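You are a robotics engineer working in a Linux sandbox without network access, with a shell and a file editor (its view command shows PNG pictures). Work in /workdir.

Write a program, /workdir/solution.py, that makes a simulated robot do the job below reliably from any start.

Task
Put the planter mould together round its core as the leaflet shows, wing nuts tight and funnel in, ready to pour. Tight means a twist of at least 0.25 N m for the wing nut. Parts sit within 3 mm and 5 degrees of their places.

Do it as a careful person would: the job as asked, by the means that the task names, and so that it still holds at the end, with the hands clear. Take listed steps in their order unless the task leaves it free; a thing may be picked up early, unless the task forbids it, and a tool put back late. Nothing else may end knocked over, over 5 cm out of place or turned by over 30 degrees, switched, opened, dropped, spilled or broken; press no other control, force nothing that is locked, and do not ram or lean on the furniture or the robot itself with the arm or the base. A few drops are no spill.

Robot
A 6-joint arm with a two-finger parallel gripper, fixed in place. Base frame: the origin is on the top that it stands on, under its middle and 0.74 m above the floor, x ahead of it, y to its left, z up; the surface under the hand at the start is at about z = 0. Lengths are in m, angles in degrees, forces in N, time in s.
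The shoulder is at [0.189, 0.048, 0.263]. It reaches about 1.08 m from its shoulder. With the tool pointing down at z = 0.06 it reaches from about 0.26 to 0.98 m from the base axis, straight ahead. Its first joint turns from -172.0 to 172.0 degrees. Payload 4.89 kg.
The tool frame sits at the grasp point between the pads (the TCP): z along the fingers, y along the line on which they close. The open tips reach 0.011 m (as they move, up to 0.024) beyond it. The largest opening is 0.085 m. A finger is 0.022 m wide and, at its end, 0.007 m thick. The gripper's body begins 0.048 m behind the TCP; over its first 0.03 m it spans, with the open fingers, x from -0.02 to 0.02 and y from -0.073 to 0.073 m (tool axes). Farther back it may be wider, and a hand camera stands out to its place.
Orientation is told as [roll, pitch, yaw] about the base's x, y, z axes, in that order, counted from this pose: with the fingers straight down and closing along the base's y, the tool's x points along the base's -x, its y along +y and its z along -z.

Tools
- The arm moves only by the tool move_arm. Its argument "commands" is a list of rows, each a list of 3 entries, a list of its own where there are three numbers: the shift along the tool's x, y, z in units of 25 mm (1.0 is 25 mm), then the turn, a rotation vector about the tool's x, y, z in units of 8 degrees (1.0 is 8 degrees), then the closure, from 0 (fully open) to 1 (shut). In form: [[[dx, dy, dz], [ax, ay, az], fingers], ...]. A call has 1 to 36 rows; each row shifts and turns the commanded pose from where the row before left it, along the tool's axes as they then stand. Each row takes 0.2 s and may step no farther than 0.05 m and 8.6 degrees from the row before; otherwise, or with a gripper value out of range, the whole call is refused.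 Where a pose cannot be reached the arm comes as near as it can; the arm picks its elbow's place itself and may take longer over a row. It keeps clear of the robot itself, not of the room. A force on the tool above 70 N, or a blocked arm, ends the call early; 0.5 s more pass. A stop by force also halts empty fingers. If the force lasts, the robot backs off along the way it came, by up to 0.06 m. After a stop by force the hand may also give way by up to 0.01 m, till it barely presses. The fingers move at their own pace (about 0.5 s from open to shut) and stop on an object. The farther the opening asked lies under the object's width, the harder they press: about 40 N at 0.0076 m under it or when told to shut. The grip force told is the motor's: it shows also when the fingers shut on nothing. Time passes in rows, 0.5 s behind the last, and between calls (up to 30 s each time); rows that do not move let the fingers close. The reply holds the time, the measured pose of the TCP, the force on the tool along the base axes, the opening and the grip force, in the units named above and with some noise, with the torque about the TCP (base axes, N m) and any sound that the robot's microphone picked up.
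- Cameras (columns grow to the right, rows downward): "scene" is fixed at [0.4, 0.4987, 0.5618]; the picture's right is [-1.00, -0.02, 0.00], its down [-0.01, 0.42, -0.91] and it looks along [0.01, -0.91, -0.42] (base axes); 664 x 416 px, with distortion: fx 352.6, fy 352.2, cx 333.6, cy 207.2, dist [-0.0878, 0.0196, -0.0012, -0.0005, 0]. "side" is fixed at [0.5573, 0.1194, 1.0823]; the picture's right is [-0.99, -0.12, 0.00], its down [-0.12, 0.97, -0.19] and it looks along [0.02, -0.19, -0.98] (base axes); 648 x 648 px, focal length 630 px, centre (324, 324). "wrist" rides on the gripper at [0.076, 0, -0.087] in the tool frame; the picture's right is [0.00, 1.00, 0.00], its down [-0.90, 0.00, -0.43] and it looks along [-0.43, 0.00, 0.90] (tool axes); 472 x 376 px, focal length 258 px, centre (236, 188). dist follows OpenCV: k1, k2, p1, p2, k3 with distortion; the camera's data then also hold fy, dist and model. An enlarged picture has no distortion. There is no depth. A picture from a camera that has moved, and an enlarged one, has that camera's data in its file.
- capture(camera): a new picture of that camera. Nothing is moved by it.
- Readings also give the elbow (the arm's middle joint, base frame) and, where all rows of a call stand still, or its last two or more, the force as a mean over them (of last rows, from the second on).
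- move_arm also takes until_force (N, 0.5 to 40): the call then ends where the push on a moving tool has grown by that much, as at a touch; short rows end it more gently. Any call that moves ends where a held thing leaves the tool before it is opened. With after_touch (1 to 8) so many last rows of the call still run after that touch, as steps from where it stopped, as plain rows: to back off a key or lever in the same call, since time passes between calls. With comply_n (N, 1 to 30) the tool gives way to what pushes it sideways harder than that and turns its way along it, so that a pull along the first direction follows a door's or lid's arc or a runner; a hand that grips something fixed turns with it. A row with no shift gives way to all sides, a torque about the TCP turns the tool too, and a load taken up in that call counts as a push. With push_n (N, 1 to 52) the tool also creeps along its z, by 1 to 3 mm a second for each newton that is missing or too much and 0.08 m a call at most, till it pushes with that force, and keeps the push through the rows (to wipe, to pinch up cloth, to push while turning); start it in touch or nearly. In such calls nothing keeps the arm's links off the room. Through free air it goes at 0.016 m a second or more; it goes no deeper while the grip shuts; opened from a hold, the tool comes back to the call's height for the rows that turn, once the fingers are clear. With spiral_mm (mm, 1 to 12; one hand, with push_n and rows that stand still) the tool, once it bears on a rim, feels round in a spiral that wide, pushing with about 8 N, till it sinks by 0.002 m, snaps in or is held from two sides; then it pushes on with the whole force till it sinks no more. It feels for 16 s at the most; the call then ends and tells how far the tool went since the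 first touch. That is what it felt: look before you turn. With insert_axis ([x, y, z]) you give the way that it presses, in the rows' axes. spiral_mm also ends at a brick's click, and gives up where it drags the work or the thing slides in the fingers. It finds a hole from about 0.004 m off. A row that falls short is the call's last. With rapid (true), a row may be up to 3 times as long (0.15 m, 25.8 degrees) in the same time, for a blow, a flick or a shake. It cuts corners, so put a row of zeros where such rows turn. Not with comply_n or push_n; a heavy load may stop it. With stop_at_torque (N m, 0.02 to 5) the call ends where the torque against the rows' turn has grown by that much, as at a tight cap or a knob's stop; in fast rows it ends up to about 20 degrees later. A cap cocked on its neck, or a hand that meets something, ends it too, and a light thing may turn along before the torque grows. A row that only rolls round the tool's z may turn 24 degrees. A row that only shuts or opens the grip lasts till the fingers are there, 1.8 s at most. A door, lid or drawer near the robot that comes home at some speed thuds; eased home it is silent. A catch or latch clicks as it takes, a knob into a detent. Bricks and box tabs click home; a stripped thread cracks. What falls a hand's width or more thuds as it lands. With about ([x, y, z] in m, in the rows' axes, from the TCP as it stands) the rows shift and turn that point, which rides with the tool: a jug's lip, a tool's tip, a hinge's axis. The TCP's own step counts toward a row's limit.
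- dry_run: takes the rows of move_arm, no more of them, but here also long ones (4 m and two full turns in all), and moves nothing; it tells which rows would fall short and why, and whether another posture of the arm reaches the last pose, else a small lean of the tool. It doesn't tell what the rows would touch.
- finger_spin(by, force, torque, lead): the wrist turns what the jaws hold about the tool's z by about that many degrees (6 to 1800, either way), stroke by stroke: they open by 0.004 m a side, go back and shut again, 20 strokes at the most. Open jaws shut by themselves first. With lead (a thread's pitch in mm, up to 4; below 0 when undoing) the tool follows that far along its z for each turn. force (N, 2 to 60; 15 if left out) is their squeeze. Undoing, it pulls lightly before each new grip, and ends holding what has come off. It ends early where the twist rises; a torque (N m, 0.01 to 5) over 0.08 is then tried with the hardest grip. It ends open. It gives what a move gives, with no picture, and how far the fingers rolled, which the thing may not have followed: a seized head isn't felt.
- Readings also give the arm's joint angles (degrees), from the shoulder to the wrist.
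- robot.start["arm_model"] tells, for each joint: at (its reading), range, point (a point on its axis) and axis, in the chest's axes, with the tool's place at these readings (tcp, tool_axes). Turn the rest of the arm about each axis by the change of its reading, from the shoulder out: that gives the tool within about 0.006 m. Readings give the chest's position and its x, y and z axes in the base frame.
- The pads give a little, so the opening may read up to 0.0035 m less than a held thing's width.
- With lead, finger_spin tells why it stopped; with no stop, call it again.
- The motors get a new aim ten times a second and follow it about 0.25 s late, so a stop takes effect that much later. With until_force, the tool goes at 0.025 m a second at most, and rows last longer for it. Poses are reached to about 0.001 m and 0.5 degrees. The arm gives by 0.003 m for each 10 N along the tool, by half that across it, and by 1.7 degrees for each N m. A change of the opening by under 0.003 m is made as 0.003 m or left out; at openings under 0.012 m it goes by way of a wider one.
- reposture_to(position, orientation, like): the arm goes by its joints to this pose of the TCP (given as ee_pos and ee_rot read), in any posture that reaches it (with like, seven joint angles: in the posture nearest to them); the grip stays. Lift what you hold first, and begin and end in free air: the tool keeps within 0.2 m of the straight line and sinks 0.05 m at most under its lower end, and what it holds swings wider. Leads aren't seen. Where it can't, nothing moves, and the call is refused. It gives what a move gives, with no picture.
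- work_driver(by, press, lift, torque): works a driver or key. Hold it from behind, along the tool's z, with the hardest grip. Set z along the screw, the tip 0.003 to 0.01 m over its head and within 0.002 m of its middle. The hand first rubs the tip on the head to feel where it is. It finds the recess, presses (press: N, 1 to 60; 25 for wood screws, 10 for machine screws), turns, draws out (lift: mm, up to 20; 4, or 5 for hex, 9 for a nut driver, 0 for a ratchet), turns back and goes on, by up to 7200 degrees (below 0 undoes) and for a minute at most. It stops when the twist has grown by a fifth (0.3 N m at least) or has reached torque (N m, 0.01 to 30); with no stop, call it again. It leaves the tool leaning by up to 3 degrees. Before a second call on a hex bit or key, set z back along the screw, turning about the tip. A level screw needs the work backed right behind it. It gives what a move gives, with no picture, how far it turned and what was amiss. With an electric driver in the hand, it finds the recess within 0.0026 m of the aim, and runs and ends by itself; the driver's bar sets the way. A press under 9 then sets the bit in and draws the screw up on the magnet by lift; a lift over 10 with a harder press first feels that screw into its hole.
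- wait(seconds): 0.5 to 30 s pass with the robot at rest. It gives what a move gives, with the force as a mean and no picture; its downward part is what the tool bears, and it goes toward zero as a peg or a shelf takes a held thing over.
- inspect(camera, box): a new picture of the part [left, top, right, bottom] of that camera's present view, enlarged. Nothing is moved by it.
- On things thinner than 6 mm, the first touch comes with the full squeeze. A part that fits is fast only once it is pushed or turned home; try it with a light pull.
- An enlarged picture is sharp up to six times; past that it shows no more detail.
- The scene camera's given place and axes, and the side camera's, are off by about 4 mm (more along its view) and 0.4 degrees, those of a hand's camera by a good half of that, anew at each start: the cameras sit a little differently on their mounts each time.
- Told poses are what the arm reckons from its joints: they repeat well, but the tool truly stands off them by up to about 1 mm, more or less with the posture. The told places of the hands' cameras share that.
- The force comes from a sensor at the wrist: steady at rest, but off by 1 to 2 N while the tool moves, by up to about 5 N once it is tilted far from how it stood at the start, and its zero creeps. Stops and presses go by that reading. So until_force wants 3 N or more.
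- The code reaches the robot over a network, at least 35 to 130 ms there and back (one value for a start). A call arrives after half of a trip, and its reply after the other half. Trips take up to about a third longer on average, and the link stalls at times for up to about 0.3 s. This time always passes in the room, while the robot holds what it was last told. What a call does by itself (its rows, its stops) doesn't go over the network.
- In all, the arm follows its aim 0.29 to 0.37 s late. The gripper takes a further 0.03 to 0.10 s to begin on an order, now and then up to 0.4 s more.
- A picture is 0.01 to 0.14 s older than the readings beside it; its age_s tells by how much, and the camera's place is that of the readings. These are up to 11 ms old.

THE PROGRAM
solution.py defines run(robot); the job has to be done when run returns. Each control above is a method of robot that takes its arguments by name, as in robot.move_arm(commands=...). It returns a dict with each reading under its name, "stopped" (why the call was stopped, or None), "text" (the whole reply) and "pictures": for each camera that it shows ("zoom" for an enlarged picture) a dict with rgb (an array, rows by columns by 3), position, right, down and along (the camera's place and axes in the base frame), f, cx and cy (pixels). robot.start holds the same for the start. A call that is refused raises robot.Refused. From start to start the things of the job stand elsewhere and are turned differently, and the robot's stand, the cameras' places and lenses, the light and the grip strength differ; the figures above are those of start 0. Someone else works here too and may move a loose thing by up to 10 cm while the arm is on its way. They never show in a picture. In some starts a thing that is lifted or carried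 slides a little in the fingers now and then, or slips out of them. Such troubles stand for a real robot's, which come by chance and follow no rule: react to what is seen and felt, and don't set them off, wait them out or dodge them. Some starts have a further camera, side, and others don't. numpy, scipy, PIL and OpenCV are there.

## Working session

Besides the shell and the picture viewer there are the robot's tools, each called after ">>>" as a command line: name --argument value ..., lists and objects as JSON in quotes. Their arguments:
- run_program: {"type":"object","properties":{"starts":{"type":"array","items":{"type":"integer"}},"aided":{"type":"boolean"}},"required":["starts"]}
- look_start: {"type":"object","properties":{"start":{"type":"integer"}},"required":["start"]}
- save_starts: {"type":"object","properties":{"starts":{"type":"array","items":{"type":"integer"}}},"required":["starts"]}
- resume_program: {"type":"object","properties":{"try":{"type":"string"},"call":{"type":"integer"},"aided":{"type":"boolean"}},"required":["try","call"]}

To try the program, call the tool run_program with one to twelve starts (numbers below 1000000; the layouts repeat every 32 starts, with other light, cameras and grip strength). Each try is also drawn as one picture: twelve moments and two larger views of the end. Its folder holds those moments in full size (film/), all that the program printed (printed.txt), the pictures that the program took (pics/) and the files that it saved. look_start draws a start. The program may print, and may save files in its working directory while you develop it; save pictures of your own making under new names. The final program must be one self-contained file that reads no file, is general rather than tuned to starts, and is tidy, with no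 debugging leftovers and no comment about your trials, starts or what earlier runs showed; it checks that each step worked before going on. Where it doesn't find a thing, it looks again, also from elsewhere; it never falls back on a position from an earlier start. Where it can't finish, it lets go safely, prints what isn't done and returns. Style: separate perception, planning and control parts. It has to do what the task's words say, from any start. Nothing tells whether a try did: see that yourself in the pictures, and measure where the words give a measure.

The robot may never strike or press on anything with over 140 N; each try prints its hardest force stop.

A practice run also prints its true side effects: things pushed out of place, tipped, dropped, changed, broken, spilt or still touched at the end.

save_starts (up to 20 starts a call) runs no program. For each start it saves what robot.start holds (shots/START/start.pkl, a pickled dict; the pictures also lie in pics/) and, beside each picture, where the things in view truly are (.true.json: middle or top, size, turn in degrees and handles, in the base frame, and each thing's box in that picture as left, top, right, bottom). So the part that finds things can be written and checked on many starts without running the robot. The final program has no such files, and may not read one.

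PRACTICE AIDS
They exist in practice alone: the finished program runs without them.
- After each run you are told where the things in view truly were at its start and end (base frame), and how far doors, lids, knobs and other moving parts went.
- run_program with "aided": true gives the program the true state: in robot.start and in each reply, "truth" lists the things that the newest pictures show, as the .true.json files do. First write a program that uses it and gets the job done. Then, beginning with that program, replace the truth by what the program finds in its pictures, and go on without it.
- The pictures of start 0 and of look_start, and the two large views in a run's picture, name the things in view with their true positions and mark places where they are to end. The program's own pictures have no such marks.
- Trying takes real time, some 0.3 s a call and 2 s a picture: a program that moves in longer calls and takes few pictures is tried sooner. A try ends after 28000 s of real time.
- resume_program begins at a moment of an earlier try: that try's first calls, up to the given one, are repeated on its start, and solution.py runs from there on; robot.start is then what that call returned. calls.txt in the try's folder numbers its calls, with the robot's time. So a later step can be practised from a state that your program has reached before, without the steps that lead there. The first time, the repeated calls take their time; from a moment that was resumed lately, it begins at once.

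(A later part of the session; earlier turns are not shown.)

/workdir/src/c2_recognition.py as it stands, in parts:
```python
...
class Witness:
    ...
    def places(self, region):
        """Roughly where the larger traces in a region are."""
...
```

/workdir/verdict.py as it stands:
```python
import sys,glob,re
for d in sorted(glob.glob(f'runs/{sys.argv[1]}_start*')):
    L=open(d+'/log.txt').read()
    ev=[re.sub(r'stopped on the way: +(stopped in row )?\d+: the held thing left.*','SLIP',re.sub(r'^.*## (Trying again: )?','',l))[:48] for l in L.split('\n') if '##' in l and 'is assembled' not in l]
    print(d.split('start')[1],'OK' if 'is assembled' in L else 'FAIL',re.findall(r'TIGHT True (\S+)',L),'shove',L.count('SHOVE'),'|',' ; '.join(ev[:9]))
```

>>> run_program --starts '[1100,1101,1102,1103,1104,1105,1106,1107,1108,1109,1110,1111]'

```text
start 1100: the program ran to its end; ended at 866 s after 518 calls; force stops 0; side effects: none; picture: runs/034_start1100/film.png
truly, at the start (base frame, m): clamping plate middle [0.119, -0.576, 0.066], turned 105.0 degrees; foot piece middle [0.151, -0.361, 0.017], turned -88.0 degrees; core middle [0.166, -0.142, 0.03], turned 128.0 degrees; side piece middle [0.157, -0.768, 0.033], turned 13.0 degrees; side piece middle [0.28, -0.779, 0.033], turned 128.0 degrees; side piece middle [0.399, -0.84, 0.033], turned 132.0 degrees; side piece middle [0.057, -0.787, 0.033], turned -96.0 degrees; collar middle [0.283, -0.316, 0.017], turned -97.0 degrees; clamp bar middle [0.308, -0.549, 0.007], turned -100.0 degrees; sprue funnel middle [0.384, -0.136, 0.024], turned -31.0 degrees; wing nut middle [0.268, -0.701, 0.008], turned -102.0 degrees; wing nut middle [0.115, -0.854, 0.008], turned 170.0 degrees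; funnel rest middle [0.31, -0.215, 0.012], turned -90.0 degrees; leaflet middle [0.529, -0.551, 0.133], turned -86.0 degrees
truly, at the end (base frame, m): clamping plate middle [0.119, -0.575, 0.066], turned 105.0 degrees; foot piece middle [0.118, -0.575, 0.034], turned -75.0 degrees; core middle [0.118, -0.576, 0.069], turned 142.0 degrees; side piece middle [0.09, -0.558, 0.058], turned 105.0 degrees; side piece middle [0.146, -0.592, 0.058], turned -75.0 degrees; side piece middle [0.135, -0.547, 0.058], turned 15.0 degrees; side piece middle [0.101, -0.603, 0.058], turned -165.0 degrees; collar middle [0.118, -0.576, 0.09], turned -97.0 degrees; clamp bar middle [0.119, -0.576, 0.115], turned -75.0 degrees; sprue funnel middle [0.119, -0.576, 0.132], turned -91.0 degrees; wing nut middle [0.14, -0.653, 0.133], turned 72.0 degrees; wing nut middle [0.099, -0.498, 0.133], turned -66.0 degrees; leaflet middle [0.529, -0.551, 0.133], turned -86.0 degrees
Trying again: stopped on the way: stopped in row 12: the held thing left the tool; the commanded pose is now the measured one.
The mould is assembled, the wing nuts are tight and the funnel is in.

start 1101: the program ran to its end; ended at 808 s after 496 calls; force stops 0; side effects: none; picture: runs/034_start1101/film.png
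truly, at the start (base frame, m): clamping plate middle [0.471, -0.34, 0.066], turned -88.0 degrees; foot piece middle [0.403, -0.094, 0.017], turned -64.0 degrees; core middle [0.234, -0.037, 0.03], turned 138.0 degrees; side piece middle [0.678, -0.545, 0.033], turned 126.0 degrees; side piece middle [0.527, -0.54, 0.033], turned 33.0 degrees; side piece middle [0.724, -0.386, 0.033], turned 87.0 degrees; side piece middle [0.766, -0.222, 0.033], turned 14.0 degrees; collar middle [0.521, -0.001, 0.017], turned -132.0 degrees; clamp bar middle [0.618, -0.159, 0.007], turned -51.0 degrees; sprue funnel middle [0.481, 0.122, 0.024], turned 112.0 degrees; wing nut middle [0.688, -0.283, 0.008], turned 12.0 degrees; wing nut middle [0.938, -0.393, 0.008], turned -89.0 degrees; leaflet middle [0.755, 0.004, 0.133], turned -46.0 degrees; funnel rest middle [0.371, 0.067, 0.012], turned -45.0 degrees
truly, at the end (base frame, m): clamping plate middle [0.47, -0.34, 0.066], turned -88.0 degrees; foot piece middle [0.471, -0.34, 0.034], turned -88.0 degrees; core middle [0.471, -0.34, 0.069], turned -132.0 degrees; side piece middle [0.495, -0.362, 0.058], turned -88.0 degrees; side piece middle [0.447, -0.318, 0.058], turned 92.0 degrees; side piece middle [0.449, -0.363, 0.058], turned -178.0 degrees; side piece middle [0.493, -0.316, 0.058], turned 3.0 degrees; collar middle [0.471, -0.341, 0.09], turned -130.0 degrees; clamp bar middle [0.471, -0.34, 0.115], turned -88.0 degrees; sprue funnel middle [0.47, -0.34, 0.132], turned 69.0 degrees; wing nut middle [0.474, -0.42, 0.133], turned 102.0 degrees; wing nut middle [0.467, -0.26, 0.133], turned -122.0 degrees
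The mould is assembled, the wing nuts are tight and the funnel is in.

start 1102: the program ran to its end; ended at 1220 s after 689 calls; force stops 0; side effects: none; picture: runs/034_start1102/film.png
truly, at the start (base frame, m): clamping plate middle [0.491, -0.205, 0.066], turned -4.0 degrees; foot piece middle [0.36, -0.049, 0.017], turned -39.0 degrees; core middle [0.218, -0.037, 0.03], turned 146.0 degrees; side piece middle [0.813, -0.311, 0.033], turned 43.0 degrees; side piece middle [0.601, -0.501, 0.033], turned -137.0 degrees; side piece middle [0.687, -0.29, 0.033], turned 49.0 degrees; side piece middle [0.637, -0.373, 0.033], turned -161.0 degrees; collar middle [0.454, 0.068, 0.017], turned 118.0 degrees; clamp bar middle [0.675, -0.13, 0.007], turned -58.0 degrees; sprue funnel middle [0.426, 0.271, 0.024], turned 143.0 degrees; wing nut middle [0.765, -0.367, 0.008], turned 34.0 degrees; wing nut middle [0.854, -0.102, 0.008], turned -172.0 degrees; funnel rest middle [0.371, 0.138, 0.012], turned -45.0 degrees; leaflet middle [0.673, 0.123, 0.133], turned -43.0 degrees
truly, at the end (base frame, m): clamping plate middle [0.491, -0.205, 0.066], turned -4.0 degrees; foot piece middle [0.491, -0.205, 0.034], turned -4.0 degrees; core middle [0.491, -0.205, 0.069], turned 138.0 degrees; side piece middle [0.47, -0.18, 0.058], turned 85.0 degrees; side piece middle [0.516, -0.184, 0.058], turned -4.0 degrees; side piece middle [0.466, -0.226, 0.058], turned 176.0 degrees; side piece middle [0.512, -0.23, 0.058], turned -94.0 degrees; collar middle [0.492, -0.205, 0.09], turned 70.0 degrees; clamp bar middle [0.49, -0.204, 0.115], turned -4.0 degrees; sprue funnel middle [0.49, -0.204, 0.132], turned 63.0 degrees; wing nut middle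 [0.411, -0.199, 0.133], turned -56.0 degrees; wing nut middle [0.57, -0.21, 0.133], turned 171.0 degrees; leaflet middle [0.673, 0.123, 0.133], turned -43.0 degrees
Trying again: the wing nut is not where it was seen.
Trying again: the wing nut lies otherwise than planned for.
Trying again: stopped on the way: stopped in row 19: the held thing left the tool; the commanded pose is now the measured one.
Trying again: the wing nut is not on its stud.
Trying again: the hand met something on its way to the wing nut.
Trying again: the hand met something on its way to the wing nut.
The mould is assembled, the wing nuts are tight and the funnel is in.

start 1103: the program ran to its end; ended at 849 s after 509 calls; force stops 0; side effects: none; picture: runs/034_start1103/film.png
truly, at the start (base frame, m): clamping plate middle [0.534, -0.201, 0.066], turned -179.0 degrees; foot piece middle [0.781, -0.104, 0.017], turned -19.0 degrees; core middle [0.831, -0.444, 0.03], turned 116.0 degrees; side piece middle [0.316, -0.137, 0.033], turned 116.0 degrees; side piece middle [0.261, -0.222, 0.033], turned 144.0 degrees; side piece middle [0.285, -0.322, 0.033], turned -165.0 degrees; side piece middle [0.36, -0.359, 0.033], turned -115.0 degrees; collar middle [0.729, -0.278, 0.017], turned 172.0 degrees; clamp bar middle [0.558, -0.32, 0.007], turned -179.0 degrees; sprue funnel middle [0.984, -0.207, 0.024], turned 69.0 degrees; wing nut middle [0.438, -0.064, 0.008], turned -22.0 degrees; wing nut middle [0.202, -0.43, 0.008], turned 99.0 degrees; leaflet middle [0.521, -0.528, 0.133], turned -176.0 degrees
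truly, at the end (base frame, m): clamping plate middle [0.534, -0.201, 0.066], turned -179.0 degrees; foot piece middle [0.534, -0.2, 0.034], turned -89.0 degrees; core middle [0.534, -0.2, 0.069], turned 53.0 degrees; side piece middle [0.557, -0.177, 0.058], turned 0.0 degrees; side piece middle [0.51, -0.224, 0.058], turned -179.0 degrees; side piece middle [0.557, -0.223, 0.058], turned -90.0 degrees; side piece middle [0.511, -0.177, 0.058], turned 90.0 degrees; collar middle [0.534, -0.2, 0.09], turned 172.0 degrees; clamp bar middle [0.534, -0.2, 0.115], turned -180.0 degrees; sprue funnel middle [0.534, -0.2, 0.132], turned 144.0 degrees; wing nut middle [0.454, -0.201, 0.133], turned 120.0 degrees; wing nut middle [0.614, -0.2, 0.133], turned 101.0 degrees
The mould is assembled, the wing nuts are tight and the funnel is in.

start 1104: the program ran to its end; ended at 1099 s after 666 calls; force stops 0; side effects: none; picture: runs/034_start1104/film.png
truly, at the start (base frame, m): clamping plate middle [0.294, 0.592, 0.067], turned -102.0 degrees; foot piece middle [0.072, 0.358, 0.017], turned -92.0 degrees; core middle [0.304, 0.389, 0.03], turned 80.0 degrees; side piece middle [-0.024, 0.885, 0.033], turned -101.0 degrees; side piece middle [0.042, 0.697, 0.033], turned 18.0 degrees; side piece middle [0.079, 0.79, 0.033], turned -5.0 degrees; side piece middle [0.066, 0.888, 0.033], turned -143.0 degrees; collar middle [-0.02, 0.224, 0.017], turned 13.0 degrees; clamp bar middle [0.095, 0.543, 0.007], turned -108.0 degrees; sprue funnel middle [0.193, 0.36, 0.024], turned 50.0 degrees; wing nut middle [0.218, 0.938, 0.008], turned 57.0 degrees; wing nut middle [0.407, 0.869, 0.008], turned 47.0 degrees; leaflet middle [-0.133, 0.525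, 0.133], turned 88.0 degrees
truly, at the end (base frame, m): clamping plate middle [0.294, 0.592, 0.067], turned -103.0 degrees; foot piece middle [0.294, 0.592, 0.034], turned -103.0 degrees; core middle [0.294, 0.592, 0.069], turned 94.0 degrees; side piece middle [0.321, 0.61, 0.058], turned -13.0 degrees; side piece middle [0.276, 0.62, 0.058], turned 78.0 degrees; side piece middle [0.266, 0.575, 0.058], turned 167.0 degrees; side piece middle [0.312, 0.565, 0.058], turned -103.0 degrees; collar middle [0.295, 0.592, 0.09], turned -32.0 degrees; clamp bar middle [0.294, 0.592, 0.115], turned -103.0 degrees; sprue funnel middle [0.293, 0.593, 0.132], turned 82.0 degrees; wing nut middle [0.311, 0.67, 0.133], turned -120.0 degrees; wing nut middle [0.276, 0.514, 0.133], turned -151.0 degrees
Trying again: stopped on the way: stopped in row 4: the held thing left the tool; the commanded pose is now the measured one.
Trying again: stopped on the way: stopped in row 2: the held thing left the tool; the commanded pose is now the measured one.
Trying again: the side piece met something above the table.
Setting it down here: stopped on the way: stopped in row 10: the held thing left the tool; the commanded pose is now the measured one.
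Trying again: stopped on the way: stopped in row 6: the held thing left the tool; the commanded pose is now the measured one.
The mould is assembled, the wing nuts are tight and the funnel is in.

start 1105: the program ran to its end; ended at 867 s after 552 calls; force stops 0; side effects: none; picture: runs/034_start1105/film.png
truly, at the start (base frame, m): clamping plate middle [0.555, -0.234, 0.066], turned -173.0 degrees; foot piece middle [0.783, -0.082, 0.017], turned -177.0 degrees; core middle [0.74, -0.219, 0.03], turned 50.0 degrees; side piece middle [0.287, -0.253, 0.033], turned 143.0 degrees; side piece middle [0.351, -0.365, 0.033], turned -50.0 degrees; side piece middle [0.19, -0.197, 0.033], turned -160.0 degrees; side piece middle [0.161, -0.385, 0.033], turned -78.0 degrees; collar middle [0.775, -0.322, 0.017], turned -161.0 degrees; clamp bar middle [0.544, -0.367, 0.007], turned -7.0 degrees; sprue funnel middle [0.838, -0.198, 0.024], turned -44.0 degrees; wing nut middle [0.513, -0.089, 0.008], turned 163.0 degrees; wing nut middle [0.379, -0.027, 0.008], turned -74.0 degrees; leaflet middle [0.488, -0.523, 0.133], turned -179.0 degrees
truly, at the end (base frame, m): clamping plate middle [0.553, -0.234, 0.066], turned -173.0 degrees; foot piece middle [0.553, -0.233, 0.034], turned -173.0 degrees; core middle [0.553, -0.233, 0.069], turned 24.0 degrees; side piece middle [0.527, -0.214, 0.058], turned 96.0 degrees; side piece middle [0.573, -0.208, 0.058], turned 7.0 degrees; side piece middle [0.533, -0.259, 0.058], turned -174.0 degrees; side piece middle [0.578, -0.254, 0.058], turned -83.0 degrees; collar middle [0.553, -0.235, 0.09], turned -153.0 degrees; clamp bar middle [0.553, -0.234, 0.115], turned 7.0 degrees; sprue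 funnel middle [0.553, -0.235, 0.132], turned -113.0 degrees; wing nut middle [0.474, -0.243, 0.133], turned 95.0 degrees; wing nut middle [0.633, -0.224, 0.133], turned -56.0 degrees
The mould is assembled, the wing nuts are tight and the funnel is in.

start 1106: the program ran to its end; ended at 846 s after 519 calls; force stops 0; side effects: none; picture: runs/034_start1106/film.png
truly, at the start (base frame, m): clamping plate middle [0.191, -0.434, 0.066], turned 133.0 degrees; foot piece middle [0.186, -0.194, 0.017], turned -84.0 degrees; core middle [0.339, -0.017, 0.03], turned -37.0 degrees; side piece middle [0.496, -0.735, 0.033], turned -91.0 degrees; side piece middle [0.273, -0.684, 0.033], turned -73.0 degrees; side piece middle [0.335, -0.767, 0.033], turned -63.0 degrees; side piece middle [0.193, -0.621, 0.033], turned 151.0 degrees; collar middle [0.388, -0.215, 0.017], turned -96.0 degrees; clamp bar middle [0.357, -0.485, 0.007], turned 88.0 degrees; sprue funnel middle [0.471, -0.064, 0.024], turned 145.0 degrees; wing nut middle [0.178, -0.685, 0.008], turned 19.0 degrees; wing nut middle [0.419, -0.609, 0.008], turned -86.0 degrees; leaflet middle [0.578, -0.428, 0.133], turned -90.0 degrees
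truly, at the end (base frame, m): clamping plate middle [0.19, -0.433, 0.066], turned 133.0 degrees; foot piece middle [0.19, -0.433, 0.034], turned -137.0 degrees; core middle [0.19, -0.434, 0.069], turned -69.0 degrees; side piece middle [0.191, -0.401, 0.058], turned 43.0 degrees; side piece middle [0.189, -0.466, 0.058], turned -137.0 degrees; side piece middle [0.223, -0.435, 0.058], turned -46.0 degrees; side piece middle [0.157, -0.432, 0.058], turned 133.0 degrees; collar middle [0.19, -0.434, 0.09], turned 172.0 degrees; clamp bar middle [0.19, -0.434, 0.115], turned 133.0 degrees; sprue funnel middle [0.19, -0.434, 0.132], turned 68.0 degrees; wing nut middle [0.245, -0.492, 0.133], turned -159.0 degrees; wing nut middle [0.136, -0.375, 0.133], turned 103.0 degrees; leaflet middle [0.578, -0.428, 0.133], turned -90.0 degrees
Trying again: the side piece is not where it was seen.
Trying again: the wing nut slipped out of the fingers.
The mould is assembled, the wing nuts are tight and the funnel is in.

start 1107: the program ran to its end; ended at 873 s after 519 calls; force stops 0; side effects: none; picture: runs/034_start1107/film.png
truly, at the start (base frame, m): clamping plate middle [0.151, -0.382, 0.066], turned -52.0 degrees; foot piece middle [0.235, -0.18, 0.017], turned -90.0 degrees; core middle [0.286, -0.064, 0.03], turned 86.0 degrees; side piece middle [0.299, -0.661, 0.033], turned -55.0 degrees; side piece middle [0.329, -0.555, 0.033], turned 25.0 degrees; side piece middle [0.425, -0.581, 0.033], turned 141.0 degrees; side piece middle [0.508, -0.648, 0.033], turned 121.0 degrees; collar middle [0.382, -0.221, 0.017], turned -75.0 degrees; clamp bar middle [0.331, -0.403, 0.007], turned -86.0 degrees; sprue funnel middle [0.51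, -0.078, 0.024], turned 50.0 degrees; wing nut middle [0.35, -0.755, 0.008], turned 57.0 degrees; wing nut middle [0.412, -0.475, 0.008], turned 34.0 degrees
truly, at the end (base frame, m): clamping plate middle [0.151, -0.381, 0.066], turned -53.0 degrees; foot piece middle [0.15, -0.381, 0.034], turned -143.0 degrees; core middle [0.15, -0.382, 0.069], turned 60.0 degrees; side piece middle [0.145, -0.413, 0.058], turned -143.0 degrees; side piece middle [0.118, -0.377, 0.058], turned 127.0 degrees; side piece middle [0.182, -0.386, 0.058], turned -53.0 degrees; side piece middle [0.155, -0.349, 0.058], turned 37.0 degrees; collar middle [0.15, -0.382, 0.09], turned -128.0 degrees; clamp bar middle [0.151, -0.382, 0.115], turned -53.0 degrees; sprue funnel middle [0.151, -0.382, 0.132], turned -79.0 degrees; wing nut middle [0.103, -0.317, 0.133], turned 136.0 degrees; wing nut middle [0.199, -0.445, 0.133], turned 152.0 degrees; leaflet middle [0.581, -0.371, 0.133], turned -89.0 degrees
The mould is assembled, the wing nuts are tight and the funnel is in.

start 1108: the program ran to its end; ended at 786 s after 504 calls; force stops 0; side effects: none; picture: runs/034_start1108/film.png
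truly, at the start (base frame, m): clamping plate middle [0.555, -0.286, 0.066], turned 69.0 degrees; foot piece middle [0.351, -0.025, 0.017], turned -42.0 degrees; core middle [0.285, 0.118, 0.03], turned 143.0 degrees; side piece middle [0.77, -0.208, 0.033], turned 94.0 degrees; side piece middle [0.752, -0.33, 0.033], turned 6.0 degrees; side piece middle [0.831, -0.269, 0.033], turned 79.0 degrees; side piece middle [0.764, -0.504, 0.033], turned 84.0 degrees; collar middle [0.493, 0.044, 0.017], turned -30.0 degrees; clamp bar middle [0.632, -0.085, 0.007], turned -48.0 degrees; sprue funnel middle [0.374, -0.179, 0.024], turned 12.0 degrees; wing nut middle [0.719, -0.427, 0.008], turned -179.0 degrees; wing nut middle [0.823, -0.431, 0.008], turned 140.0 degrees; funnel rest middle [0.371, 0.138, 0.012], turned -45.0 degrees; leaflet middle [0.787, 0.01, 0.133], turned -48.0 degrees
truly, at the end (base frame, m): clamping plate middle [0.555, -0.286, 0.066], turned 69.0 degrees; foot piece middle [0.555, -0.286, 0.034], turned -21.0 degrees; core middle [0.555, -0.286, 0.069], turned 136.0 degrees; side piece middle [0.525, -0.299, 0.058], turned 159.0 degrees; side piece middle [0.541, -0.256, 0.058], turned 69.0 degrees; side piece middle [0.57, -0.316, 0.058], turned -111.0 degrees; side piece middle [0.585, -0.272, 0.058], turned -21.0 degrees; collar middle [0.555, -0.287, 0.09], turned -66.0 degrees; clamp bar middle [0.555, -0.287, 0.115], turned -111.0 degrees; sprue funnel middle [0.555, -0.286, 0.132], turned 7.0 degrees; wing nut middle [0.527, -0.361, 0.133], turned 111.0 degrees; wing nut middle [0.583, -0.212, 0.133], turned 168.0 degrees
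The mould is assembled, the wing nuts are tight and the funnel is in.

start 1109: the program ran to its end; ended at 926 s after 572 calls; force stops 0; side effects: none; picture: runs/034_start1109/film.png
truly, at the start (base frame, m): clamping plate middle [0.521, -0.176, 0.066], turned -47.0 degrees; foot piece middle [0.333, -0.019, 0.017], turned -59.0 degrees; core middle [0.299, -0.251, 0.03], turned 38.0 degrees; side piece middle [0.479, -0.34, 0.033], turned 147.0 degrees; side piece middle [0.721, -0.475, 0.033], turned 150.0 degrees; side piece middle [0.862, -0.197, 0.033], turned -158.0 degrees; side piece middle [0.772, -0.353, 0.033], turned -135.0 degrees; collar middle [0.464, 0.052, 0.017], turned 73.0 degrees; clamp bar middle [0.691, -0.113, 0.007], turned -30.0 degrees; sprue funnel middle [0.337, 0.264, 0.024], turned 118.0 degrees; wing nut middle [0.774, -0.243, 0.008], turned 4.0 degrees; wing nut middle [0.643, -0.289, 0.008], turned -30.0 degrees; leaflet middle [0.736, 0.084, 0.133], turned -49.0 degrees; funnel rest middle [0.371, 0.138, 0.012], turned -45.0 degrees
truly, at the end (base frame, m): clamping plate middle [0.523, -0.176, 0.066], turned -44.0 degrees; foot piece middle [0.524, -0.176, 0.034], turned -135.0 degrees; core middle [0.524, -0.176, 0.069], turned 53.0 degrees; side piece middle [0.491, -0.176, 0.058], turned 135.0 degrees; side piece middle [0.556, -0.176, 0.058], turned -45.0 degrees; side piece middle [0.524, -0.144, 0.058], turned 45.0 degrees; side piece middle [0.523, -0.209, 0.058], turned -135.0 degrees; collar middle [0.523, -0.176, 0.09], turned 28.0 degrees; clamp bar middle [0.524, -0.176, 0.115], turned -44.0 degrees; sprue funnel middle [0.524, -0.176, 0.132], turned 44.0 degrees; wing nut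 middle [0.466, -0.12, 0.133], turned 87.0 degrees; wing nut middle [0.58, -0.232, 0.133], turned 177.0 degrees
Trying again: stopped on the way: stopped in row 5: the held thing left the tool; the commanded pose is now the measured one.
The mould is assembled, the wing nuts are tight and the funnel is in.

start 1110: the program ran to its end; ended at 891 s after 561 calls; force stops 0; side effects: none; picture: runs/034_start1110/film.png
truly, at the start (base frame, m): clamping plate middle [0.528, -0.198, 0.066], turned 3.0 degrees; foot piece middle [0.749, -0.133, 0.017], turned 77.0 degrees; core middle [0.876, -0.175, 0.03], turned -6.0 degrees; side piece middle [0.621, -0.066, 0.033], turned -3.0 degrees; side piece middle [0.197, -0.17, 0.033], turned 58.0 degrees; side piece middle [0.384, -0.334, 0.033], turned 132.0 degrees; side piece middle [0.353, -0.228, 0.033], turned 143.0 degrees; collar middle [0.765, -0.289, 0.017], turned -179.0 degrees; clamp bar middle [0.589, -0.346, 0.007], turned 21.0 degrees; sprue funnel middle [1.037, -0.277, 0.024], turned 96.0 degrees; wing nut middle [0.2, -0.287, 0.008], turned 84.0 degrees; wing nut middle [0.236, -0.343, 0.008], turned -163.0 degrees
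truly, at the end (base frame, m): clamping plate middle [0.527, -0.197, 0.066], turned 2.0 degrees; foot piece middle [0.527, -0.197, 0.034], turned 92.0 degrees; core middle [0.527, -0.197, 0.069], turned 11.0 degrees; side piece middle [0.504, -0.221, 0.058], turned -177.0 degrees; side piece middle [0.503, -0.175, 0.058], turned 92.0 degrees; side piece middle [0.548, -0.173, 0.058], turned 3.0 degrees; side piece middle [0.551, -0.219, 0.058], turned -88.0 degrees; collar middle [0.527, -0.197, 0.09], turned -176.0 degrees; clamp bar middle [0.527, -0.197, 0.115], turned 2.0 degrees; sprue funnel middle [0.527, -0.197, 0.132], turned 84.0 degrees; wing nut middle [0.447, -0.201, 0.133], turned 106.0 degrees; wing nut middle [0.607, -0.194, 0.133], turned -60.0 degrees
Trying again: the foot piece lies otherwise than planned for.
Trying again: the wing nut lies otherwise than planned for.
The mould is assembled, the wing nuts are tight and the funnel is in.

start 1111: the program ran to its end; ended at 925 s after 553 calls; force stops 0; side effects: none; picture: runs/034_start1111/film.png
truly, at the start (base frame, m): clamping plate middle [0.246, -0.502, 0.066], turned -92.0 degrees; foot piece middle [0.119, -0.296, 0.017], turned -109.0 degrees; core middle [0.47, -0.183, 0.03], turned -136.0 degrees; side piece middle [0.071, -0.774, 0.033], turned -163.0 degrees; side piece middle [0.365, -0.912, 0.033], turned -64.0 degrees; side piece middle [0.335, -0.714, 0.033], turned -145.0 degrees; side piece middle [0.315, -0.794, 0.033], turned -173.0 degrees; collar middle [0.332, -0.29, 0.017], turned -167.0 degrees; clamp bar middle [0.405, -0.501, 0.007], turned -105.0 degrees; sprue funnel middle [0.394, -0.091, 0.024], turned -99.0 degrees; wing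 nut middle [0.219, -0.672, 0.008], turned 98.0 degrees; wing nut middle [0.03, -0.648, 0.008], turned 74.0 degrees; funnel rest middle [0.36, -0.165, 0.012], turned -90.0 degrees; leaflet middle [0.581, -0.514, 0.133], turned -90.0 degrees
truly, at the end (base frame, m): clamping plate middle [0.246, -0.502, 0.066], turned -93.0 degrees; foot piece middle [0.245, -0.501, 0.034], turned 177.0 degrees; core middle [0.245, -0.502, 0.069], turned -170.0 degrees; side piece middle [0.267, -0.526, 0.058], turned -93.0 degrees; side piece middle [0.269, -0.48, 0.058], turned -2.0 degrees; side piece middle [0.223, -0.477, 0.058], turned 88.0 degrees; side piece middle [0.221, -0.523, 0.058], turned 177.0 degrees; collar middle [0.245, -0.502, 0.09], turned 175.0 degrees; clamp bar middle [0.246, -0.502, 0.115], turned -93.0 degrees; sprue funnel middle [0.245, -0.502, 0.132], turned -147.0 degrees; wing nut middle [0.242, -0.582, 0.133], turned 102.0 degrees; wing nut middle [0.25, -0.422, 0.133], turned 132.0 degrees; leaflet middle [0.581, -0.514, 0.133], turned -90.0 degrees
Trying again: the foot piece lies otherwise than planned for.
Trying again: the wing nut lies otherwise than planned for.
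The mould is assembled, the wing nuts are tight and the funnel is in.
```

```bash
cd /workdir && python3 verdict.py 034 && ls runs/034_start1102 | grep -v '^o[0-9]' | head -30; ls runs/034_start1102/film | head -20
```

```text
1100 OK ['0.56', '0.71'] shove 0 | SLIP
1101 OK ['0.57', '0.53'] shove 0 | 
1102 OK ['0.66', '0.64'] shove 5 | the wing nut is not where it was seen. ; the wing nut lies otherwise than planned for. ; SLIP ; the wing nut is not on its stud. ; the hand met something on its way to the wing nu ; the hand met something on its way to the wing nu
1103 OK ['0.54', '0.61'] shove 0 | 
1104 OK ['0.62', '0.53'] shove 2 | SLIP ; SLIP ; the side piece met something above the table. ; Setting it down here: SLIP ; SLIP
1105 OK ['0.62', '0.52'] shove 0 | 
1106 OK ['0.78', '0.49'] shove 0 | the side piece is not where it was seen. ; the wing nut slipped out of the fingers.
1107 OK ['0.75', '0.76'] shove 0 | 
1108 OK ['0.52', '0.71'] shove 0 | 
1109 OK ['0.58', '0.56'] shove 0 | SLIP
1110 OK ['0.61', '0.61'] shove 0 | the foot piece lies otherwise than planned for. ; the wing nut lies otherwise than planned for.
1111 OK ['0.47', '0.53'] shove 0 | the foot piece lies otherwise than planned for. ; the wing nut lies otherwise than planned for.
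calls.txt
film
film.png
log.txt
pics
plan118.pkl
plan126.pkl
plan134.pkl
plan147.pkl
plan157.pkl
printed.txt
solution.py
00_0s.png
01_38s.png
02_83s.png
03_145s.png
04_214s.png
05_293s.png
06_404s.png
07_559s.png
08_730s.png
09_904s.png
10_1059s.png
11_1220s.png
```

View /workdir/runs/034_start1102/film.png

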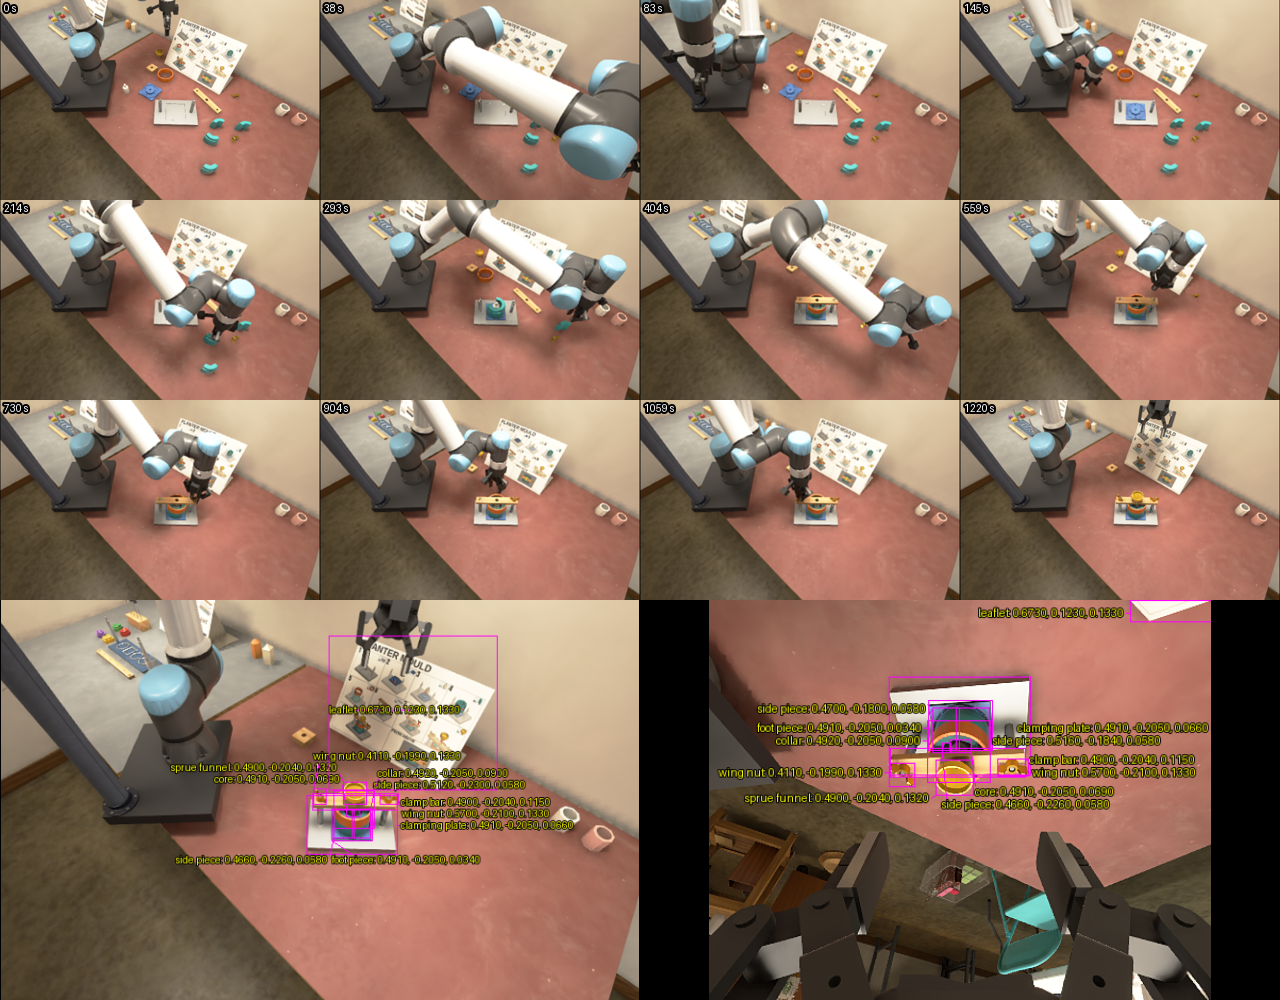

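```bash
cd /workdir && grep -n -E "ADVANCE|plan|SHOVE|##|STRAY|fit .*pick|nut o|lowered|NO ROUTE" runs/034_start1102/log.txt | awk -F: '$1>200' | cut -c1-170 | head -120
```

```text
206: 221   323   48  plan width 7 slant 0 tilt 0>0 final effort 26
207: 223   328   48   fit o088 pick coll 0.97  [-0.2 -0.4 -0.1  0.   0.   0. ]
220: 238   350   49   lowered 8 [ 0.5  0.2  0.1 -0.1 -0.1 -0.2]
223: 241   354   49 == ADVANCE clamp bar rss 365
227: 244   356   52  plan width 34 slant 0 tilt 0>0 final effort 6
228: 246   363   52   fit o096 pick clam 0.94  [-0.4  0.2  0.3  0.   0.   0. ]
241: 261   389   53   lowered 8 [-0.2  0.7  1.1  0.1  0.1 -0. ]
244: 264   392   53 == ADVANCE wing nut rss 365
248: 267   396   54  plan width 42 slant 85 tilt 12>85 final effort 31
249: 269   404   55   fit o102 pick wing 0.01/0.02 FAIL [ 0.  0.  0.  0.  0. -0.]
250: 269   404   55 ## Trying again: the wing nut is not where it was seen.
251: 269   404   55 == ADVANCE wing nut rss 365
258: 275   412   57  plan width 42 slant 84 tilt 12>84 final effort 31
259: 277   419   57   fit o107 pick wing 0.51/0.77  [  0.2   0.9  -0.8   4.1 -14.6  -0.8]
260: 277   419   57 ## Trying again: the wing nut lies otherwise than planned for.
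261: 277   419   57 == ADVANCE wing nut rss 365
265: 280   422   59  plan width 42 slant 64 tilt 32>64 final effort 13
266: 282   427   59   fit o110 pick wing 0.77/0.77  [-0.5  0.5 -0.6  0.3  1.6 -0.2]
274: 291   446   59 ## Trying again: stopped on the way: stopped in row 19: the held thing left the tool; the commanded pose is now the measured one.
276: 293   449   59 == ADVANCE wing nut rss 365
280: 302   464   61 ## Trying again: the wing nut is not on its stud.
281: 302   464   61 == ADVANCE wing nut rss 365
291: 315   494   71   STRAY o115 4 0.86 wing@530,-119,20 y76 r2 tilt 138 middle [ 531. -116.   24.]
293: 317   502   72  plan NONE 0
294: 317   502   75  SHOVE wing@530,-119,20 y76 r2 [68. 39.  0.]
298: 322   519   75 == ADVANCE wing nut rss 415
313: 339   541   86   STRAY o123 4 0.82 wing@547,-122,14 y114 r0 tilt 77 middle [ 549. -121.   15.]
314: 339   541   86  plan NONE 0
315: 339   541   95  SHOVE wing@547,-122,14 y114 r0 [-29.   0.   0.]
319: 344   571   95 == ADVANCE wing nut rss 430
333: 360   601  106   STRAY o131 4 0.81 wing@527,-117,12 y-77 r3 tilt 83 middle [ 528. -117.   14.]
334: 360   601  107  plan NONE 0
335: 360   601  112  SHOVE wing@527,-117,12 y-77 r3 [76. 20.  0.]
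339: 366   634  112 == ADVANCE wing nut rss 477
348: 374   641  115  plan width 42 slant 101 tilt 4>101 final effort 177
349: 376   646  116   fit o139 pick wing 0.83/0.83  [-0.2 -0.3 -0.6  0.5 -0.2 -0.5]
362: 391   673  116   lowered 8 [ 0.3 -0.3  1.6  0.4 -0.3 -0.1]
365: 397   684  117   nut o143 [(0.81), (0.4), (0.39)] [ 0.1  0.2  0.8  0.2 -1.1 -0. ]
443: 488   850  118   nut o145 [(0.81), (0.39), (0.35)] [ 0.4  0.1 -6.4 -0.3 -0.8 -0. ]
444: 488   850  118 == ADVANCE wing nut rss 477
449: 491   852  120  plan NONE 318
450: 491   852  120 == ADVANCE wing nut rss 477
452: 493   858  121  plan NONE 318
453: 493   858  124  SHOVE wing@565,-111,7 y-86 r1 [-76.  20.   0.]
457: 498   880  124 == ADVANCE wing nut rss 477
467: 509   891  129  plan width 42 slant 99 tilt 2>99 final effort 126
468: 511   897  129   fit o152 pick wing 0.83/0.82  [-0.1 -0.3 -0.3 -1.6 -0.4 -0.4]
472: 515   904  129 ## Trying again: the hand met something on its way to the wing nut.
473: 515   904  129 == ADVANCE wing nut rss 477
477: 518   907  132  plan width 42 slant 96 tilt 0>96 final effort 167
478: 520   916  132   fit o155 pick wing 0.86  [ 0.1  0.  -0.8  0.  -0.5 -0.2]
482: 524   923  132 ## Trying again: the hand met something on its way to the wing nut.
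483: 524   923  132 == ADVANCE wing nut rss 477
489: 530   926  134  plan NONE 309
490: 530   926  134 == ADVANCE wing nut rss 477
492: 532   931  135  plan NONE 309
493: 532   931  138  SHOVE wing@496,-95,7 y-61 r3 [68. 39.  0.]
497: 537   952  138 == ADVANCE wing nut rss 477
506: 545   958  144  plan width 42 slant 86 tilt 10>86 final effort 34
507: 547   966  144   fit o162 pick wing 0.75/0.74  [-0.3 -0.1 -0.6 -0.2 -1.1 -1. ]
519: 561   995  146   lowered 8 [-0.5  0.5  1.7  0.3 -0.1  0.4]
523: 567  1006  147   nut o166 [(0.76), (0.4), (0.37)] [ 0.3  0.3  0.4 -0.8 -1.1 -0. ]
602: 658  1171  148   nut o168 [(0.77), (0.4), (0.36)] [-0.   0.4 -7.4 -0.2  0.3  0. ]
603: 658  1171  148 == ADVANCE funnel rss 477
608: 663  1177  150  plan width 52 slant 0 tilt 0>0 final effort 20
609: 665  1184  151   fit o171 pick funn 0.97  [0.1 0.1 0.1 0.  0.  0. ]
619: 677  1204  151   lowered 8 [-0.4  0.7 11.  -0.1 -0.1 -0.3]
627: 685  1214  152   lowered 15 [-0.8  0.7 -0.1  0.  -0.  -0. ]
630: 688  1218  152 ## The mould is assembled, the wing nuts are tight and the funnel is in.
```

```bash
cd /workdir && grep -n -E "plan|SHOVE|##|STRAY|NO ROUTE" runs/034_start1104/log.txt | cut -c1-170 | head -70
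```

```text
66:  77    99   30  plan width 50 slant 0 tilt 0>0 final effort 28
88: 101   134   33  plan width 12 slant 0 tilt 0>0 final effort 19
110: 124   167   36  plan width 19 slant 0 tilt 0>0 final effort 4
134: 149   205   39  plan width 19 slant 0 tilt 0>0 final effort 4
159: 174   245   42  plan width 19 slant 0 tilt 0>0 final effort 4
165: 181   260   42 ## Trying again: stopped on the way: stopped in row 4: the held thing left the tool; the commanded pose is now the measured one.
176: 190   265   45  plan width 19 slant 0 tilt 0>0 final effort 2
182: 197   280   45 ## Trying again: stopped on the way: stopped in row 2: the held thing left the tool; the commanded pose is now the measured one.
192: 203   285   50  plan width 65 slant 55 tilt 35>55 stage side@500,500,33 y150 r0 effort 770
204: 220   318   51 ## Trying again: the side piece met something above the table.
206: 221   321   51 ## Setting it down here: stopped on the way: stopped in row 10: the held thing left the tool; the commanded pose is now the measured one.
214: 227   326   56  plan width 65 slant 54 tilt 35>54 stage side@500,540,33 y150 r0 effort 775
232: 250   373   58  plan width 19 slant 0 tilt 0>0 final effort 4
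255: 275   414   61  plan width 19 slant 0 tilt 0>0 final effort 4
280: 303   447   65  plan width 7 slant 10 tilt 10>10 final effort 18
303: 327   481   69  plan width 34 slant 0 tilt 0>0 final effort 3
334: 360   529   73  plan width 42 slant 83 tilt 14>83 final effort 27
433: 477   750   77  plan width 42 slant 68 tilt 28>68 final effort 34
444: 490   777   77 ## Trying again: stopped on the way: stopped in row 6: the held thing left the tool; the commanded pose is now the measured one.
454: 501   794   85   STRAY o138 4 0.87 wing@143,985,12 y-46 r2 tilt 180 middle [143. 985.  20.]
456: 503   805   85  plan NONE 93
457: 503   805   86  SHOVE wing@143,985,12 y-46 r2 [-56. -56.   0.]
470: 516   834   88  plan NONE 68
473: 518   839   89  plan NONE 68
474: 518   839   89  SHOVE wing@126,967,8 y122 r3 [  0. -79.   0.]
488: 532   864   92  plan width 42 slant 99 tilt 2>99 final effort 73
587: 648  1069   97  plan width 52 slant 0 tilt 0>0 final effort 19
601: 665  1096   98 ## The mould is assembled, the wing nuts are tight and the funnel is in.
```

```bash
cd /workdir && ls pics | head -20; ls runs | head -20; ls runs/00[1-4]_start0/pics 2>/dev/null | head -40; head -c 600 runs/034_start1102/calls.txt
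```

```text
003_start0
004_start7
005_start0
006_start0
007_start0
008_start11
008_start16
008_start22
008_start7
009_start0
010_start0
011_start0
012_start0
013_start0
014_start0
015_start0
016_start0
017_start0
017_start1
017_start11
000_scene.json
000_scene.png
000_side.json
000_side.png
000_wrist.json
000_wrist.png
001_zoom.json
001_zoom.png
002_zoom.json
002_zoom.png
003_zoom.json
003_zoom.png
004_zoom.json
004_zoom.png
005_zoom.json
005_zoom.png
006_zoom.json
006_zoom.png
007_zoom.json
007_zoom.png
008_zoom.json
008_zoom.png
009_zoom.json
009_zoom.png
010_zoom.json
010_zoom.png
011_zoom.json
011_zoom.png
012_zoom.json
012_zoom.png
013_zoom.json
013_zoom.png
1 0.1 s capture
2 2.8 s move_arm
3 3.0 s capture
4 5.3 s move_arm
5 5.5 s capture
6 7.8 s move_arm
7 7.9 s capture
8 12.8 s move_arm
9 13.0 s capture
10 19.3 s move_arm
11 19.5 s capture
12 19.7 s inspect
13 20.7 s inspect
14 21.2 s inspect
15 22.6 s inspect
16 24.3 s inspect
17 26.1 s inspect
18 27.4 s inspect
19 28.4 s inspect
20 29.5 s inspect
21 30.6 s inspect
22 32.1 s inspect
23 38.5 s move_arm
24 38.6 s capture
25 38.8 s inspect
26 39.9 s inspect
27 42.8 s move_arm
28 42.9 s capture
29 43.1 s inspect
30 51.2 s move_arm
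31 51.4 s capture
32 51.7 s inspect
33 53.2 s inspect
34 55.9 s move
```

```bash
cd /workdir && cat mont.py; ls runs/003_start0/pics/*.png | wc -l; python3 mont.py 5 0.42 $(ls runs/003_start0/pics/*zoom.png | head -25)
```

```text
import sys,pickle,numpy as np
from PIL import Image
def mont(ims,cols,out='/workdir/v.png',scale=1):
    ims=[Image.fromarray(i) if isinstance(i,np.ndarray) else i for i in ims]
    w=int(max(i.size[0] for i in ims)*scale);h=int(max(i.size[1] for i in ims)*scale)
    M=Image.new('RGB',(w*cols,h*((len(ims)+cols-1)//cols)))
    for k,i in enumerate(ims): M.paste(i.resize((int(i.size[0]*scale),int(i.size[1]*scale)),Image.LANCZOS),((k%cols)*w,(k//cols)*h))
    M.save(out)
if __name__=='__main__':
    ims=[pickle.load(open(f,'rb'))['rgb'] if f.endswith('pkl') else Image.open(f).convert('RGB') for f in sys.argv[3:]]
    mont(ims,int(sys.argv[1]),scale=float(sys.argv[2]))
16
```

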